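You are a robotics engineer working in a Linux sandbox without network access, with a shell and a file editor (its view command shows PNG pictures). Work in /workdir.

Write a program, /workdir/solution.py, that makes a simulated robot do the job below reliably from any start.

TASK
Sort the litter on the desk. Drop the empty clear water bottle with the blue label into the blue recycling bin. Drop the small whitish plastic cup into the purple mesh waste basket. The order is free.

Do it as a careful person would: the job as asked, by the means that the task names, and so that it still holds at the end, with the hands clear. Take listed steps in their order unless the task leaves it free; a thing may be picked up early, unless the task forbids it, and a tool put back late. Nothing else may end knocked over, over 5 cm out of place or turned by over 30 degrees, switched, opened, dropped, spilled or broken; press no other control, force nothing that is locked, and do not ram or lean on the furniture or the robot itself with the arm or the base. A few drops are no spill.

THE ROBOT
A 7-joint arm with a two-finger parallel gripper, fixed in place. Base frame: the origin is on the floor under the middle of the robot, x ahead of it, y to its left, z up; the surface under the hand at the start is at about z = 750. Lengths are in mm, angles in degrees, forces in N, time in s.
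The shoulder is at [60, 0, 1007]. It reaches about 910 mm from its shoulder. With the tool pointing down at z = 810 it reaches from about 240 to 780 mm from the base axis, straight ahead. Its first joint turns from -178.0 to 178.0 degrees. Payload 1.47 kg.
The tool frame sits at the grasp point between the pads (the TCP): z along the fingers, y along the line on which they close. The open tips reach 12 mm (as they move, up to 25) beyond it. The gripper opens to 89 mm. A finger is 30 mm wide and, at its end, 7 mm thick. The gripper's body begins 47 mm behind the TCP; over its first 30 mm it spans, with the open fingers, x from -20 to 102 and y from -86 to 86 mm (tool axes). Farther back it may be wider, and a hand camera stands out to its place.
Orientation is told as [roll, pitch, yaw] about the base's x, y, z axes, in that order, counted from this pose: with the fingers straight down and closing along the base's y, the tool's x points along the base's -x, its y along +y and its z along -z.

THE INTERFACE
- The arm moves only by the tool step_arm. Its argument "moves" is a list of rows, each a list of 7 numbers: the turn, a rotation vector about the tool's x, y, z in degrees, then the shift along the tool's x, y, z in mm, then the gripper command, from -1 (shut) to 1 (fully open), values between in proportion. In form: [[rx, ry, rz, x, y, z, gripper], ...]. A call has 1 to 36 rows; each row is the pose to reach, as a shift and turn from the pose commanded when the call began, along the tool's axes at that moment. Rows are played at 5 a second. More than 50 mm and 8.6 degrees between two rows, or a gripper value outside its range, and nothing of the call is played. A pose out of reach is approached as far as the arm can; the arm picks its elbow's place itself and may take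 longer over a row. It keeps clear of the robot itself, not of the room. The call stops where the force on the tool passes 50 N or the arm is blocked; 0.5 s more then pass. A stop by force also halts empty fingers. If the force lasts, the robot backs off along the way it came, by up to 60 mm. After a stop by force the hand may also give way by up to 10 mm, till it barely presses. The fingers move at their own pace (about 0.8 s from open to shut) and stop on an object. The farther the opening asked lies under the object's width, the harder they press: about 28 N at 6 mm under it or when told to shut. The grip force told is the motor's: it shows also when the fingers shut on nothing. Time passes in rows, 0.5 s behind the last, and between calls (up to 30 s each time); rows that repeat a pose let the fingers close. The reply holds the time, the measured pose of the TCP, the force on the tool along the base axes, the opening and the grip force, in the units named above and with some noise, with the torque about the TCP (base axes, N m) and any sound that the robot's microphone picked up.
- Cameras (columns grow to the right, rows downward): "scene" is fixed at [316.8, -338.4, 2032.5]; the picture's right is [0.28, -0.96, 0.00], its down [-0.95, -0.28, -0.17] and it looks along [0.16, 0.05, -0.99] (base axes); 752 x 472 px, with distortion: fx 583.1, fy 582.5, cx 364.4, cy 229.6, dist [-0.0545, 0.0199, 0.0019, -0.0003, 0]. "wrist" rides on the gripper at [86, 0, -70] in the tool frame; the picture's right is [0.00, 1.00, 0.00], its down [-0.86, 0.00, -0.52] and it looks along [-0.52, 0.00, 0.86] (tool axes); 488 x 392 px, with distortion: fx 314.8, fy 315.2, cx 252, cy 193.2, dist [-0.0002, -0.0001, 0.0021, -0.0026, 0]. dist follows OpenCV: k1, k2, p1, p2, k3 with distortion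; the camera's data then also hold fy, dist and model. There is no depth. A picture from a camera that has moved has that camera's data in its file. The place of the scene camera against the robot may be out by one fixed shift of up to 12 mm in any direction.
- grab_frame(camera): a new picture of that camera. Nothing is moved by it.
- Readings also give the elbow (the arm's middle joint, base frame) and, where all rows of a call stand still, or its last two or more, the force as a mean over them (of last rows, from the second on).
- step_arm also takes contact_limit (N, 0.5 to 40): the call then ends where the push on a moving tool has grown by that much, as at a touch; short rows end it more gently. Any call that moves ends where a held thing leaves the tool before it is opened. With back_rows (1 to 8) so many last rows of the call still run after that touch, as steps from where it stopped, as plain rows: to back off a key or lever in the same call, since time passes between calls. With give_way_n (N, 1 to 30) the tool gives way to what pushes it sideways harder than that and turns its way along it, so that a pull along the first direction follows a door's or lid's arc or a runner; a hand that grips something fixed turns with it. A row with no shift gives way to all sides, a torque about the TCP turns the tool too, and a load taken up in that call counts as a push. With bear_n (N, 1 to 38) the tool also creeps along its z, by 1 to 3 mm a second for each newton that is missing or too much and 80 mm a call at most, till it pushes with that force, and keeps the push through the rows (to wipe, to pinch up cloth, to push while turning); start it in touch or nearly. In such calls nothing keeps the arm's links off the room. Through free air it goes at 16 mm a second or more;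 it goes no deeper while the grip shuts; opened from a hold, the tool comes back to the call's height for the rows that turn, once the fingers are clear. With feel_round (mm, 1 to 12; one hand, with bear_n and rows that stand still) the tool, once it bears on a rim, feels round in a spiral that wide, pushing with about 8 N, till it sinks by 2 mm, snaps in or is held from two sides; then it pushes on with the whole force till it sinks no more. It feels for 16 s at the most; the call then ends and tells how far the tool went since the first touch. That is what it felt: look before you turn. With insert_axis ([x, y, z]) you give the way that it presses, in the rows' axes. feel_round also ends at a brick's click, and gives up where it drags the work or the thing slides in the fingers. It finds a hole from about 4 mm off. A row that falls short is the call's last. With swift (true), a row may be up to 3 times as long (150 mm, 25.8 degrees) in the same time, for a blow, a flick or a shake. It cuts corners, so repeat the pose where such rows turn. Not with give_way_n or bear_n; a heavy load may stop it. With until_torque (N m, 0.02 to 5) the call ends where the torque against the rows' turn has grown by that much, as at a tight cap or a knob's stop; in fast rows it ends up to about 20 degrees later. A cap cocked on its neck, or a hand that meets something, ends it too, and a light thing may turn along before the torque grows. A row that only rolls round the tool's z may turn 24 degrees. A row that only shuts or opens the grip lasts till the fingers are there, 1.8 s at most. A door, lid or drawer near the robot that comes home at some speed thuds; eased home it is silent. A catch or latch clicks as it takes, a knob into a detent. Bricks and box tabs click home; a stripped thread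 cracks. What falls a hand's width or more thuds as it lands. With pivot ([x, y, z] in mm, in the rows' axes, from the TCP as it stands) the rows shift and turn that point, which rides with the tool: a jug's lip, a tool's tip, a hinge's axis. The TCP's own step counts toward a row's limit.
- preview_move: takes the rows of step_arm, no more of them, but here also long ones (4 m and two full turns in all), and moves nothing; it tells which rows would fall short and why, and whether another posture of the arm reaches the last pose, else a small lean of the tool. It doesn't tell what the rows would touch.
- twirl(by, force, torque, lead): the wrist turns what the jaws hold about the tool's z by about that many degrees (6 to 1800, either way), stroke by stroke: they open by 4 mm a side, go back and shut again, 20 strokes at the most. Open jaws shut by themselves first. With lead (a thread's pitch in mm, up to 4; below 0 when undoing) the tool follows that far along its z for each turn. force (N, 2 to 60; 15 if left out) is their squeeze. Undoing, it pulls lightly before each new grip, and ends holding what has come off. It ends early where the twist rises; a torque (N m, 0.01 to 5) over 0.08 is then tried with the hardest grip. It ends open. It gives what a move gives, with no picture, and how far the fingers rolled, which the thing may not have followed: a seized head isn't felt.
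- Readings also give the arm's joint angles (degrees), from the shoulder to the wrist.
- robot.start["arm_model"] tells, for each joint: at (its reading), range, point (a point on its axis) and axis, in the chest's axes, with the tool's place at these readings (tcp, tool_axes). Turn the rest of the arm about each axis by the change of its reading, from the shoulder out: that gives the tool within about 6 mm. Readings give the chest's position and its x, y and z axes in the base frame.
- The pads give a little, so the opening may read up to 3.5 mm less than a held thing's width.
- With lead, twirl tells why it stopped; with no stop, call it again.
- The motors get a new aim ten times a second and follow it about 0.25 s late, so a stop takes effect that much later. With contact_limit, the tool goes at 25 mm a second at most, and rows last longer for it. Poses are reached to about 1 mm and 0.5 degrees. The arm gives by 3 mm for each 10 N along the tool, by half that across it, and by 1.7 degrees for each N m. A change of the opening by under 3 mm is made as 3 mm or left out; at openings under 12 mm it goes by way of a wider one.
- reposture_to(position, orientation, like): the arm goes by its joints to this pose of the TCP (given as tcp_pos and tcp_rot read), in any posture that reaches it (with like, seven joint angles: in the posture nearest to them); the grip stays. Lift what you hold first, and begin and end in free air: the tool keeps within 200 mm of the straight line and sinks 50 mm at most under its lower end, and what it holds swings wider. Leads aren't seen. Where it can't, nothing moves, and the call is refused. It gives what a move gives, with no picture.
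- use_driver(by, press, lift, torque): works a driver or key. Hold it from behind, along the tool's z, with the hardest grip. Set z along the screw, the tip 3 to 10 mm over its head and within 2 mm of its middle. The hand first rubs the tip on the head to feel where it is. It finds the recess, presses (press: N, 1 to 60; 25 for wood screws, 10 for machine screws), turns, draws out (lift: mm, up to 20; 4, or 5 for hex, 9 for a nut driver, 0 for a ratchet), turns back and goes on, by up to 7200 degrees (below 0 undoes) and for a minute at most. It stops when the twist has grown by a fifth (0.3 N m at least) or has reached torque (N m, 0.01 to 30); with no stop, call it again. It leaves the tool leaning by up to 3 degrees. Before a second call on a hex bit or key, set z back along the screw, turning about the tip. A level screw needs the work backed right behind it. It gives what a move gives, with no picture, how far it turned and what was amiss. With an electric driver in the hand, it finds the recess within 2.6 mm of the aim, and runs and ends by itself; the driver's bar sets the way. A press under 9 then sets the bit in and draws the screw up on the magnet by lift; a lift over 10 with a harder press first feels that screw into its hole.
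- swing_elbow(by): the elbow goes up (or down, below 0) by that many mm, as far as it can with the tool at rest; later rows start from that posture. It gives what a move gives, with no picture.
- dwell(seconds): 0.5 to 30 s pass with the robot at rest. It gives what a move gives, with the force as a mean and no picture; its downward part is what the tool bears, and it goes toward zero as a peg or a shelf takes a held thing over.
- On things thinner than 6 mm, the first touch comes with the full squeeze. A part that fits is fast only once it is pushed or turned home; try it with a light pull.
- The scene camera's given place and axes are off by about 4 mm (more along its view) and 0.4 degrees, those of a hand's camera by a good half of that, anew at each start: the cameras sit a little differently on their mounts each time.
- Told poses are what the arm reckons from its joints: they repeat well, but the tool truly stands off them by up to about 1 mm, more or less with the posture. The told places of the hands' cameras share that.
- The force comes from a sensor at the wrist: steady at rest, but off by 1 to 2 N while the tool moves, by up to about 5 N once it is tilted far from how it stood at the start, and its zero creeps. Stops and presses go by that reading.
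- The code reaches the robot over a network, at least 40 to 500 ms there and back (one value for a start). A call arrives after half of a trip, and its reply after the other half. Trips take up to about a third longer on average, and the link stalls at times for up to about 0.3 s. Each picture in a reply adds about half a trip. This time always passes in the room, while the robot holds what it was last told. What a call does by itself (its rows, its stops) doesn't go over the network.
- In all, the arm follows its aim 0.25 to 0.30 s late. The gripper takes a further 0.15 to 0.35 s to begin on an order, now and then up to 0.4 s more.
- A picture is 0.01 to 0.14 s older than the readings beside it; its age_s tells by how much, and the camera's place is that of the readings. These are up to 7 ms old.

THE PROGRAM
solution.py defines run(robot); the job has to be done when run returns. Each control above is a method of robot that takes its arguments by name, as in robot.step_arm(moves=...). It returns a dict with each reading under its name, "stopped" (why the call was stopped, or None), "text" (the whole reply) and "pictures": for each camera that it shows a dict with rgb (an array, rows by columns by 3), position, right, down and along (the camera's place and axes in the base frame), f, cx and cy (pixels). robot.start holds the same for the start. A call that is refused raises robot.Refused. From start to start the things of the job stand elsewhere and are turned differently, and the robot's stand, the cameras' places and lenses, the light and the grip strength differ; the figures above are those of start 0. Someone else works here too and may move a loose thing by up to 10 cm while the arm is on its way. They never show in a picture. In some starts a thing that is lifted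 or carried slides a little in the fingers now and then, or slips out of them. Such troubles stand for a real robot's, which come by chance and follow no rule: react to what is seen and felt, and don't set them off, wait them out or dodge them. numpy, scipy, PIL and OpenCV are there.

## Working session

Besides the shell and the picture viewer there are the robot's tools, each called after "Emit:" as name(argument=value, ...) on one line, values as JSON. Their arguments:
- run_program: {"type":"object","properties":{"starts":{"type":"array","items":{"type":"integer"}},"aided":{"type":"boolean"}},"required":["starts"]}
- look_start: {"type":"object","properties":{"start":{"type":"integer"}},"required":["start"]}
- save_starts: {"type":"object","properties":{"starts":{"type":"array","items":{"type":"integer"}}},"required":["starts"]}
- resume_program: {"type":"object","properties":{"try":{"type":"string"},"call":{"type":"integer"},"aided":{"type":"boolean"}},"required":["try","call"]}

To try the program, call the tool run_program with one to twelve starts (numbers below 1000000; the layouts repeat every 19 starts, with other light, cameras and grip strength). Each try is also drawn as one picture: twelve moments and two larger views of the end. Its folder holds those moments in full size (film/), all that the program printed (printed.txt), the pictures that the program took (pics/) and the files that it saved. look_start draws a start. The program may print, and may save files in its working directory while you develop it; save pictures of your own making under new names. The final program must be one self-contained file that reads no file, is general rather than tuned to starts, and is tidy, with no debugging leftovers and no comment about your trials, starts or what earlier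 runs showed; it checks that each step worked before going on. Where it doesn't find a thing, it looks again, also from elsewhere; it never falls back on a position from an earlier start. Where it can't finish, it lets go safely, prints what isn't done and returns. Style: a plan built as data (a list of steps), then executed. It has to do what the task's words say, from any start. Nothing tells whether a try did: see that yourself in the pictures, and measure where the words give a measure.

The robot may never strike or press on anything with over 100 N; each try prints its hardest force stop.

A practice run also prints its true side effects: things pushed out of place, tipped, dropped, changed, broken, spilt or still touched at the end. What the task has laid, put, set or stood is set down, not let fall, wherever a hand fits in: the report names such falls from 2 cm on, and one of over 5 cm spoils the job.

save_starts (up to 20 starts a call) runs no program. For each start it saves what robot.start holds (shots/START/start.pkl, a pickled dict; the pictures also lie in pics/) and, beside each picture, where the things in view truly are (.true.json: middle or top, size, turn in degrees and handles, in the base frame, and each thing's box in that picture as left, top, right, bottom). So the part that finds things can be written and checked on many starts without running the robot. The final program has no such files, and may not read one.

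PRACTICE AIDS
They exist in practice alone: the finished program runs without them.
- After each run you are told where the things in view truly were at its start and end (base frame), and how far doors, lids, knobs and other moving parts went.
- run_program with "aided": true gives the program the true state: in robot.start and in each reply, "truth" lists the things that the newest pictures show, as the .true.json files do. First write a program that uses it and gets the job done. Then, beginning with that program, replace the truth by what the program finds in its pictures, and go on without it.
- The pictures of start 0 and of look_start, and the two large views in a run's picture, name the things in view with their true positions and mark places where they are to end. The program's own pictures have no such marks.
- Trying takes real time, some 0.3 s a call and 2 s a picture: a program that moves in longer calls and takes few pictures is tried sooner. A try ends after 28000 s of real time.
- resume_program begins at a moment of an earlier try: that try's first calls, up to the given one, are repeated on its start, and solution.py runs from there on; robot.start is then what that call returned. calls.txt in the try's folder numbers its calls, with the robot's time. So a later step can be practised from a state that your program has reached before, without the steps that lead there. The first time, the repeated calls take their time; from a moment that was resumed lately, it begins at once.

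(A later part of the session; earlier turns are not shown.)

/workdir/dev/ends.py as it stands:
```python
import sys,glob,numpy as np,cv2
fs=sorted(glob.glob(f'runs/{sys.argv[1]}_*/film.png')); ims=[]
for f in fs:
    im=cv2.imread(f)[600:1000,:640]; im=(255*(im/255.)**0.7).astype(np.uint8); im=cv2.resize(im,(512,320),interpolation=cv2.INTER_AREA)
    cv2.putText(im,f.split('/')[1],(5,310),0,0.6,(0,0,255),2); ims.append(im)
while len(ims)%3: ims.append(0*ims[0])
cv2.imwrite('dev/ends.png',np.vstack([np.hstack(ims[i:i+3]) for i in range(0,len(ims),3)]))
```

View /workdir/runs/023_start3/film.png

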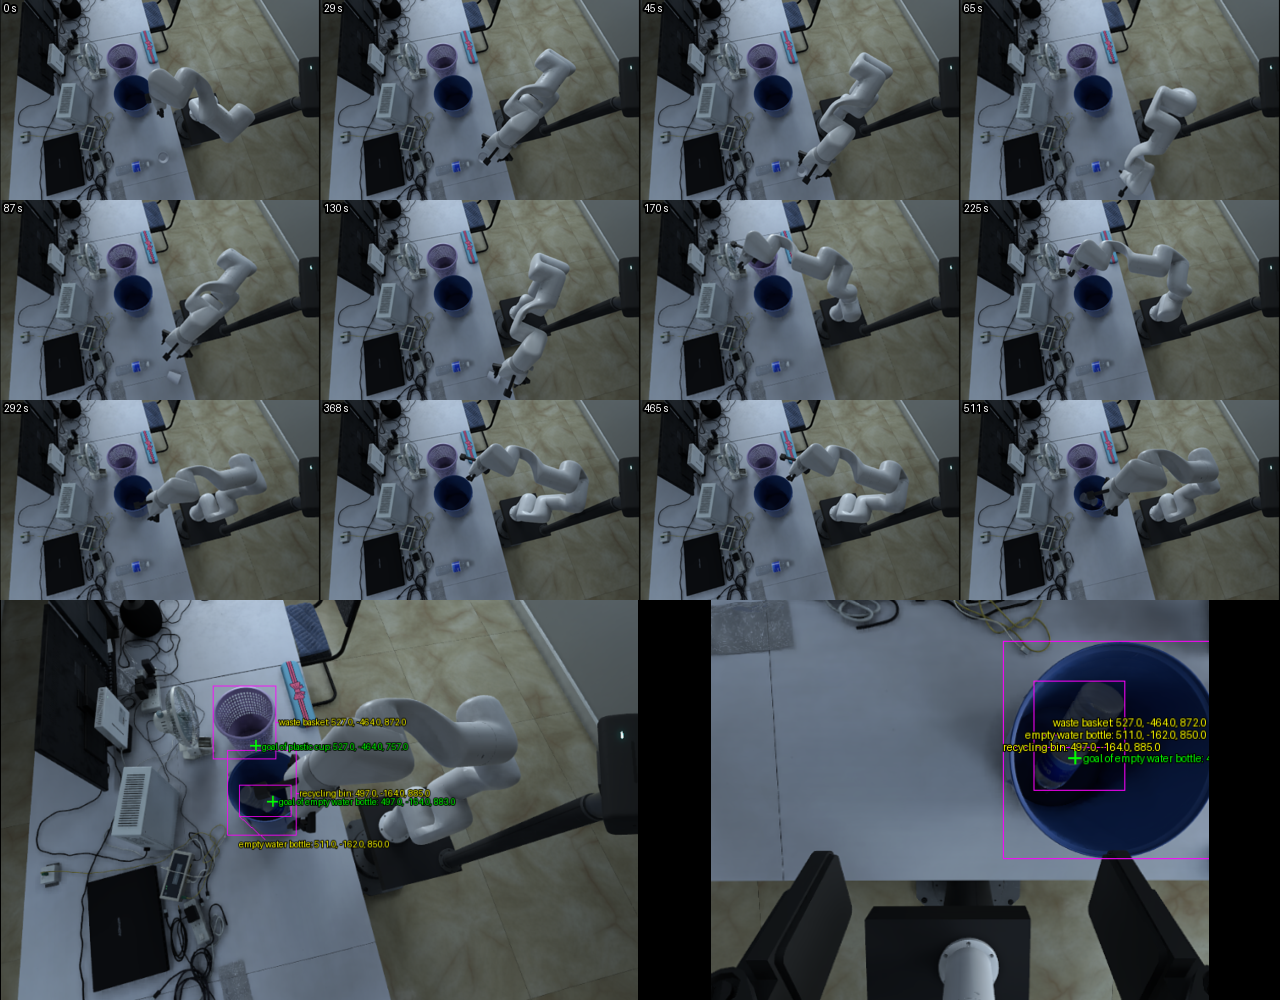

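Emit:
run_program(starts=[3001,3003,3005,3007,3009,3011,3013,3015,3017,3019])

```text
start 3001: the program ran to its end; ended at 107 s after 79 calls; force stops 0; side effects: none; picture: runs/024_start3001/film.png
truly, at the start (base frame, mm): empty water bottle middle [610.0, 169.0, 781.0], turned 89.0 degrees; recycling bin middle [491.0, -256.0, 885.0], turned -171.0 degrees; plastic cup middle [388.0, 159.0, 790.0], turned 45.0 degrees; waste basket middle [524.0, -519.0, 872.0], turned 0.0 degrees
truly, at the end (base frame, mm): empty water bottle middle [499.0, -265.0, 850.0], turned -4.0 degrees; recycling bin middle [491.0, -256.0, 885.0], turned -171.0 degrees; plastic cup middle [565.0, -501.0, 794.0], turned -32.0 degrees; waste basket middle [524.0, -519.0, 872.0], turned 0.0 degrees
truly, parts that move: fan rotor turns from 0 (shut) to 360 (open) degrees: -0 at the start, -0 to -0 on the way, -0 at the end; fan head turns from -6 (shut) to 35 (open) degrees: -0.3 at the start, -0.3 to -0.3 on the way, -0.3 at the end; fan clip lever turns from 0 (shut) to 26 (open) degrees: -0 at the start, -0 to -0 on the way, -0 at the end; small power strip switch turns from -12 (shut) to 12 (open) degrees: 12 at the start, 12 to 12 on the way, 12 at the end
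Done: dropped the plastic cup into the waste basket.
Done: dropped the water bottle into the recycling bin.

start 3003: the program ran to its end; ended at 127 s after 91 calls; force stops 0; side effects: none; picture: runs/024_start3003/film.png
truly, at the start (base frame, mm): empty water bottle middle [660.0, 219.0, 781.0], turned 89.0 degrees; recycling bin middle [491.0, -268.0, 885.0], turned -162.0 degrees; plastic cup middle [430.0, 249.0, 790.0], turned -149.0 degrees; waste basket middle [607.0, -559.0, 872.0], turned -176.0 degrees
truly, at the end (base frame, mm): empty water bottle middle [502.0, -269.0, 849.0], turned -15.0 degrees; recycling bin middle [491.0, -268.0, 885.0], turned -162.0 degrees; plastic cup middle [643.0, -541.0, 794.0], turned 136.0 degrees; waste basket middle [607.0, -559.0, 872.0], turned -176.0 degrees
truly, parts that move: small power strip switch turns from -12 (shut) to 12 (open) degrees: 12 at the start, 12 to 12 on the way, 12 at the end; fan rotor turns from 0 (shut) to 360 (open) degrees: -0 at the start, -0 to -0 on the way, -0 at the end; fan head turns from -6 (shut) to 35 (open) degrees: -0.3 at the start, -0.3 to -0.3 on the way, -0.3 at the end; fan speed dial turns from 0 (shut) to 90 (open) degrees: 0 at the start, 0 to 0 on the way, 0 at the end; fan clip lever turns from 0 (shut) to 26 (open) degrees: -0 at the start, -0 to -0 on the way, -0 at the end
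grasp (plastic cup): the plastic cup has moved
Done: dropped the plastic cup into the waste basket.
Done: dropped the water bottle into the recycling bin.

start 3005: the program ran to its end; ended at 138 s after 79 calls; force stops 0; side effects: none; picture: runs/024_start3005/film.png
truly, at the start (base frame, mm): empty water bottle middle [610.0, 269.0, 781.0], turned 89.0 degrees; recycling bin middle [497.0, -164.0, 885.0], turned 78.0 degrees; plastic cup middle [397.0, 249.0, 790.0], turned 104.0 degrees; waste basket middle [527.0, -464.0, 872.0], turned -69.0 degrees
truly, at the end (base frame, mm): empty water bottle middle [510.0, -161.0, 849.0], turned -10.0 degrees; recycling bin middle [497.0, -164.0, 885.0], turned 78.0 degrees; plastic cup middle [527.0, -512.0, 794.0], turned 61.0 degrees; waste basket middle [527.0, -464.0, 872.0], turned -69.0 degrees
truly, parts that move: small power strip switch turns from -12 (shut) to 12 (open) degrees: 12 at the start, 12 to 12 on the way, 12 at the end; fan rotor turns from 0 (shut) to 360 (open) degrees: -0 at the start, -0 to -0 on the way, -0 at the end; fan head turns from -6 (shut) to 35 (open) degrees: -0.3 at the start, -0.3 to -0.3 on the way, -0.3 at the end; fan speed dial turns from 0 (shut) to 90 (open) degrees: 0 at the start, 0 to 0 on the way, 0 at the end; fan clip lever turns from 0 (shut) to 26 (open) degrees: -0 at the start, -0 to -0 on the way, -0 at the end
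Done: dropped the plastic cup into the waste basket.
Done: dropped the water bottle into the recycling bin.

start 3007: the program ran to its end; ended at 109 s after 79 calls; force stops 0; side effects: none; picture: runs/024_start3007/film.png
truly, at the start (base frame, mm): empty water bottle middle [660.0, 169.0, 781.0], turned 89.0 degrees; recycling bin middle [610.0, -200.0, 885.0], turned -90.0 degrees; plastic cup middle [425.0, -265.0, 790.0], turned 75.0 degrees; waste basket middle [588.0, -604.0, 872.0], turned -171.0 degrees
truly, at the end (base frame, mm): empty water bottle middle [620.0, -210.0, 852.0], turned 10.0 degrees; recycling bin middle [610.0, -200.0, 885.0], turned -90.0 degrees; plastic cup middle [579.0, -650.0, 794.0], turned 112.0 degrees; waste basket middle [588.0, -604.0, 872.0], turned -171.0 degrees
truly, parts that move: fan rotor turns from 0 (shut) to 360 (open) degrees: -0 at the start, -0 to -0 on the way, -0 at the end; fan head turns from -6 (shut) to 35 (open) degrees: -0.3 at the start, -0.3 to -0.3 on the way, -0.3 at the end; fan speed dial turns from 0 (shut) to 90 (open) degrees: 0 at the start, 0 to 0 on the way, 0 at the end; fan clip lever turns from 0 (shut) to 26 (open) degrees: -0 at the start, -0 to -0 on the way, -0 at the end; small power strip switch turns from -12 (shut) to 12 (open) degrees: 12 at the start, 12 to 12 on the way, 12 at the end
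Done: dropped the plastic cup into the waste basket.
Done: dropped the water bottle into the recycling bin.

start 3009: the program ran to its end; ended at 108 s after 79 calls; force stops 0; side effects: none; picture: runs/024_start3009/film.png
truly, at the start (base frame, mm): empty water bottle middle [710.0, 169.0, 781.0], turned 89.0 degrees; recycling bin middle [626.0, -200.0, 885.0], turned -91.0 degrees; plastic cup middle [450.0, 58.0, 790.0], turned 159.0 degrees; waste basket middle [622.0, -595.0, 872.0], turned 127.0 degrees
truly, at the end (base frame, mm): empty water bottle middle [636.0, -210.0, 852.0], turned 8.0 degrees; recycling bin middle [626.0, -200.0, 885.0], turned -91.0 degrees; plastic cup middle [664.0, -606.0, 794.0], turned 67.0 degrees; waste basket middle [622.0, -595.0, 872.0], turned 127.0 degrees
truly, parts that move: fan rotor turns from 0 (shut) to 360 (open) degrees: -0 at the start, -0 to -0 on the way, -0 at the end; fan head turns from -6 (shut) to 35 (open) degrees: -0.3 at the start, -0.3 to -0.3 on the way, -0.3 at the end; fan speed dial turns from 0 (shut) to 90 (open) degrees: 0 at the start, 0 to 0 on the way, 0 at the end; fan clip lever turns from 0 (shut) to 26 (open) degrees: -0 at the start, -0 to -0 on the way, -0 at the end; small power strip switch turns from -12 (shut) to 12 (open) degrees: 12 at the start, 12 to 12 on the way, 12 at the end
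Done: dropped the plastic cup into the waste basket.
Done: dropped the water bottle into the recycling bin.

start 3011: the program ran to its end; ended at 143 s after 79 calls; force stops 0; side effects: none; picture: runs/024_start3011/film.png
truly, at the start (base frame, mm): empty water bottle middle [710.0, 169.0, 781.0], turned 89.0 degrees; recycling bin middle [660.0, -200.0, 885.0], turned -90.0 degrees; plastic cup middle [466.0, -168.0, 790.0], turned -160.0 degrees; waste basket middle [620.0, -627.0, 872.0], turned 143.0 degrees
truly, at the end (base frame, mm): empty water bottle middle [669.0, -210.0, 851.0], turned 9.0 degrees; recycling bin middle [660.0, -200.0, 885.0], turned -90.0 degrees; plastic cup middle [620.0, -673.0, 794.0], turned -45.0 degrees; waste basket middle [620.0, -627.0, 872.0], turned 143.0 degrees
truly, parts that move: fan rotor turns from 0 (shut) to 360 (open) degrees: -0 at the start, -0 to -0 on the way, -0 at the end; fan head turns from -6 (shut) to 35 (open) degrees: -0.3 at the start, -0.3 to -0.3 on the way, -0.3 at the end; fan speed dial turns from 0 (shut) to 90 (open) degrees: 0 at the start, 0 to 0 on the way, 0 at the end; fan clip lever turns from 0 (shut) to 26 (open) degrees: -0 at the start, -0 to -0 on the way, -0 at the end; small power strip switch turns from -12 (shut) to 12 (open) degrees: 12 at the start, 12 to 12 on the way, 12 at the end
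Done: dropped the plastic cup into the waste basket.
Done: dropped the water bottle into the recycling bin.

start 3013: the program ran to its end; ended at 125 s after 79 calls; force stops 0; side effects: none; picture: runs/024_start3013/film.png
truly, at the start (base frame, mm): empty water bottle middle [660.0, 219.0, 781.0], turned 89.0 degrees; recycling bin middle [610.0, -150.0, 885.0], turned -90.0 degrees; plastic cup middle [416.0, -152.0, 790.0], turned 114.0 degrees; waste basket middle [584.0, -444.0, 872.0], turned -105.0 degrees
truly, at the end (base frame, mm): empty water bottle middle [621.0, -157.0, 851.0], turned 18.0 degrees; recycling bin middle [610.0, -150.0, 885.0], turned -90.0 degrees; plastic cup middle [583.0, -489.0, 794.0], turned 150.0 degrees; waste basket middle [584.0, -444.0, 872.0], turned -105.0 degrees
truly, parts that move: fan rotor turns from 0 (shut) to 360 (open) degrees: -0 at the start, -0 to -0 on the way, -0 at the end; fan head turns from -6 (shut) to 35 (open) degrees: -0.3 at the start, -0.3 to -0.3 on the way, -0.3 at the end; fan speed dial turns from 0 (shut) to 90 (open) degrees: 0 at the start, 0 to 0 on the way, 0 at the end; fan clip lever turns from 0 (shut) to 26 (open) degrees: -0 at the start, -0 to -0 on the way, -0 at the end; small power strip switch turns from -12 (shut) to 12 (open) degrees: 12 at the start, 12 to 12 on the way, 12 at the end
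Done: dropped the plastic cup into the waste basket.
Done: dropped the water bottle into the recycling bin.

start 3015: the program ran to its end; ended at 111 s after 79 calls; force stops 0; side effects: none; picture: runs/024_start3015/film.png
truly, at the start (base frame, mm): empty water bottle middle [660.0, 219.0, 781.0], turned 89.0 degrees; recycling bin middle [610.0, -150.0, 885.0], turned -90.0 degrees; plastic cup middle [421.0, 80.0, 790.0], turned 172.0 degrees; waste basket middle [571.0, -510.0, 872.0], turned -103.0 degrees
truly, at the end (base frame, mm): empty water bottle middle [622.0, -158.0, 851.0], turned 19.0 degrees; recycling bin middle [610.0, -150.0, 885.0], turned -90.0 degrees; plastic cup middle [571.0, -531.0, 783.0], turned 115.0 degrees; waste basket middle [571.0, -510.0, 872.0], turned -103.0 degrees
truly, parts that move: fan rotor turns from 0 (shut) to 360 (open) degrees: -0 at the start, -0 to -0 on the way, -0 at the end; fan head turns from -6 (shut) to 35 (open) degrees: -0.3 at the start, -0.3 to -0.3 on the way, -0.3 at the end; fan speed dial turns from 0 (shut) to 90 (open) degrees: 0 at the start, 0 to 0 on the way, 0 at the end; fan clip lever turns from 0 (shut) to 26 (open) degrees: -0 at the start, -0 to -0 on the way, -0 at the end; small power strip switch turns from -12 (shut) to 12 (open) degrees: 12 at the start, 12 to 12 on the way, 12 at the end
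Done: dropped the plastic cup into the waste basket.
Done: dropped the water bottle into the recycling bin.

start 3017: the program ran to its end; ended at 134 s after 79 calls; force stops 0; side effects: none; picture: runs/024_start3017/film.png
truly, at the start (base frame, mm): empty water bottle middle [610.0, 219.0, 781.0], turned 89.0 degrees; recycling bin middle [560.0, -150.0, 885.0], turned -90.0 degrees; plastic cup middle [338.0, -156.0, 790.0], turned 142.0 degrees; waste basket middle [482.0, -542.0, 872.0], turned 176.0 degrees
truly, at the end (base frame, mm): empty water bottle middle [569.0, -161.0, 851.0], turned 12.0 degrees; recycling bin middle [560.0, -150.0, 885.0], turned -90.0 degrees; plastic cup middle [454.0, -578.0, 794.0], turned 159.0 degrees; waste basket middle [482.0, -542.0, 872.0], turned 176.0 degrees
truly, parts that move: fan rotor turns from 0 (shut) to 360 (open) degrees: -0 at the start, -0 to -0 on the way, -0 at the end; fan head turns from -6 (shut) to 35 (open) degrees: -0.3 at the start, -0.3 to -0.3 on the way, -0.3 at the end; fan speed dial turns from 0 (shut) to 90 (open) degrees: 0 at the start, 0 to 0 on the way, 0 at the end; fan clip lever turns from 0 (shut) to 26 (open) degrees: -0 at the start, -0 to -0 on the way, -0 at the end; small power strip switch turns from -12 (shut) to 12 (open) degrees: 12 at the start, 12 to 12 on the way, 12 at the end
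Done: dropped the plastic cup into the waste basket.
Done: dropped the water bottle into the recycling bin.

start 3019: the program ran to its end; ended at 126 s after 91 calls; force stops 0; side effects: none; picture: runs/024_start3019/film.png
truly, at the start (base frame, mm): empty water bottle middle [710.0, 169.0, 781.0], turned 89.0 degrees; recycling bin middle [610.0, -311.0, 885.0], turned -4.0 degrees; plastic cup middle [389.0, -28.0, 790.0], turned -56.0 degrees; waste basket middle [587.0, -627.0, 872.0], turned -18.0 degrees
truly, at the end (base frame, mm): empty water bottle middle [620.0, -320.0, 851.0], turned -25.0 degrees; recycling bin middle [610.0, -311.0, 885.0], turned -4.0 degrees; plastic cup middle [590.0, -669.0, 794.0], turned 11.0 degrees; waste basket middle [587.0, -627.0, 872.0], turned -18.0 degrees
truly, parts that move: fan rotor turns from 0 (shut) to 360 (open) degrees: -0 at the start, -0 to -0 on the way, -0 at the end; fan head turns from -6 (shut) to 35 (open) degrees: -0.3 at the start, -0.3 to -0.3 on the way, -0.3 at the end; fan speed dial turns from 0 (shut) to 90 (open) degrees: 0 at the start, 0 to 0 on the way, 0 at the end; fan clip lever turns from 0 (shut) to 26 (open) degrees: -0 at the start, -0 to -0 on the way, -0 at the end; small power strip switch turns from -12 (shut) to 12 (open) degrees: 12 at the start, 12 to 12 on the way, 12 at the end
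grasp (plastic cup): the plastic cup has moved
Done: dropped the plastic cup into the waste basket.
Done: dropped the water bottle into the recycling bin.
```

```bash
cd /workdir && python3 dev/ends.py 024; md5sum solution.py dev/solution_tested.py; grep -l -i dwell runs/02[124]_*/calls.txt; grep -l "has moved" runs/02[124]_*/printed.txt | wc -l; grep -n -E "truth|pickle|open\(" solution.py
```

```text
66b01b047c8b3453d6cf12723d5e01d6  solution.py
66b01b047c8b3453d6cf12723d5e01d6  dev/solution_tested.py
5
```

View /workdir/dev/ends.png

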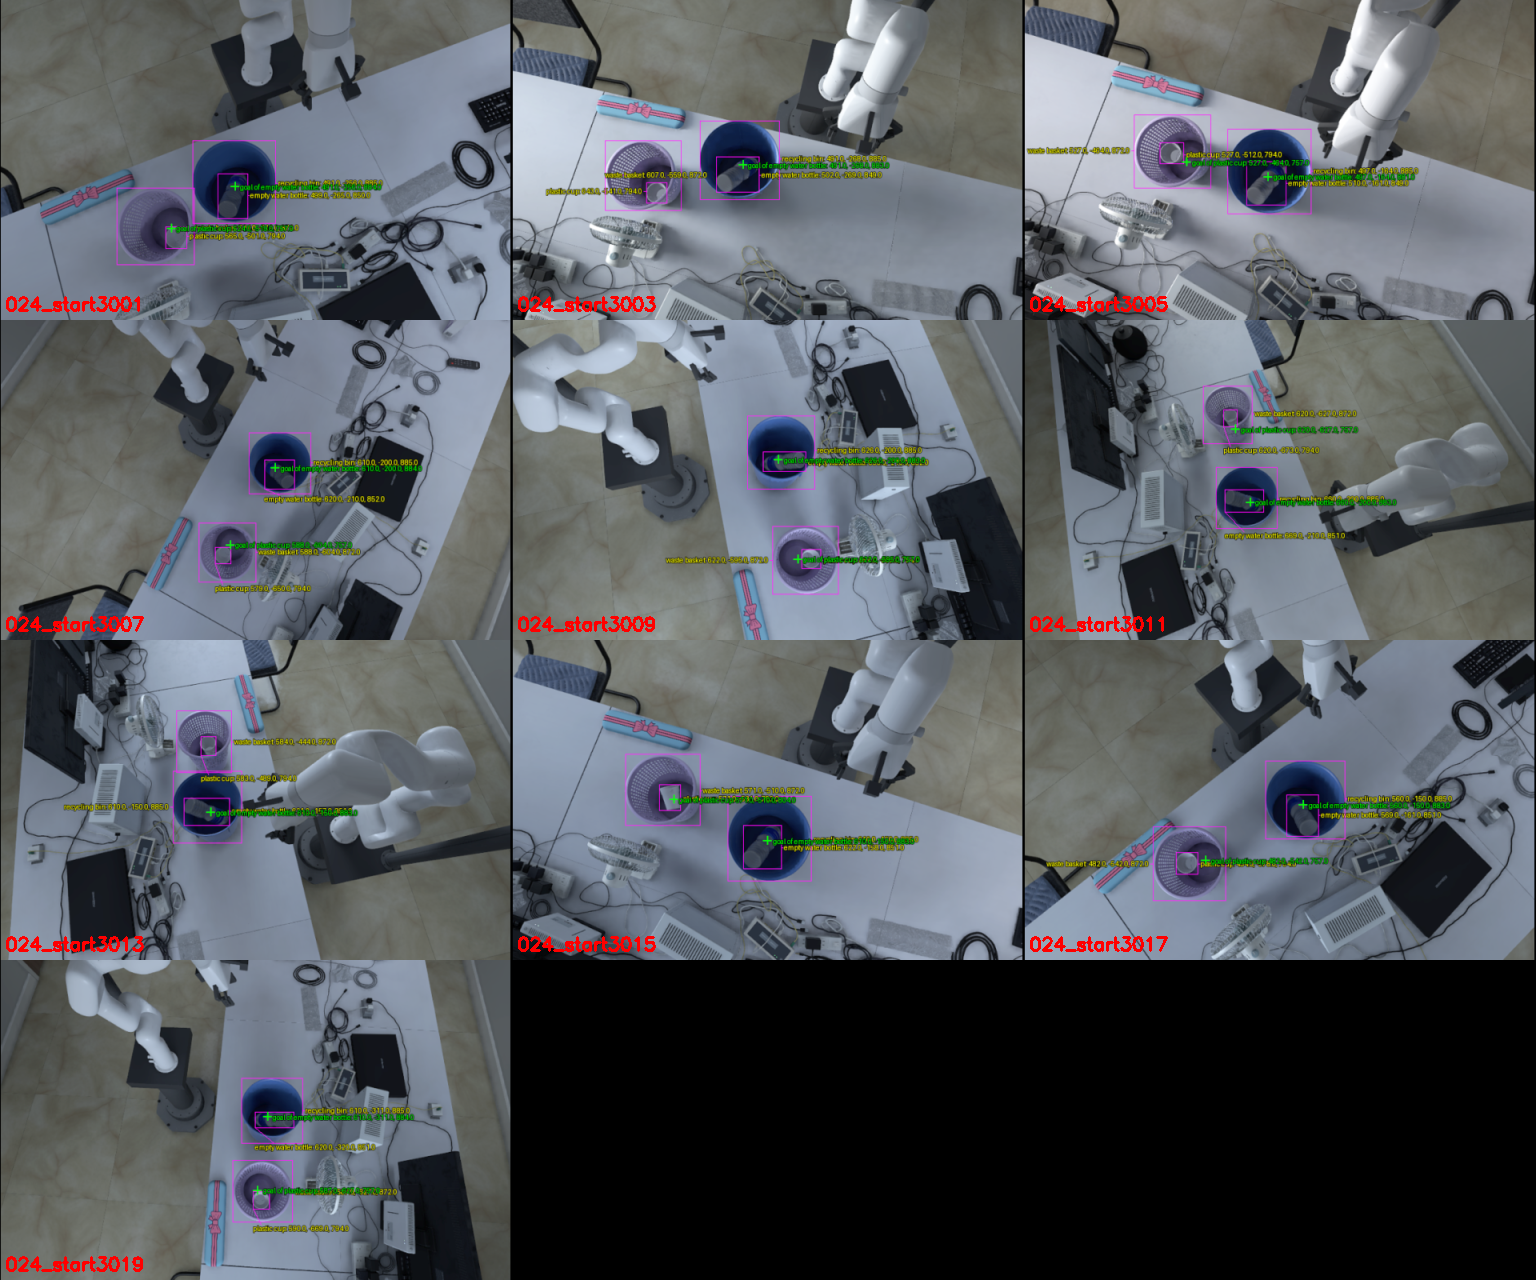

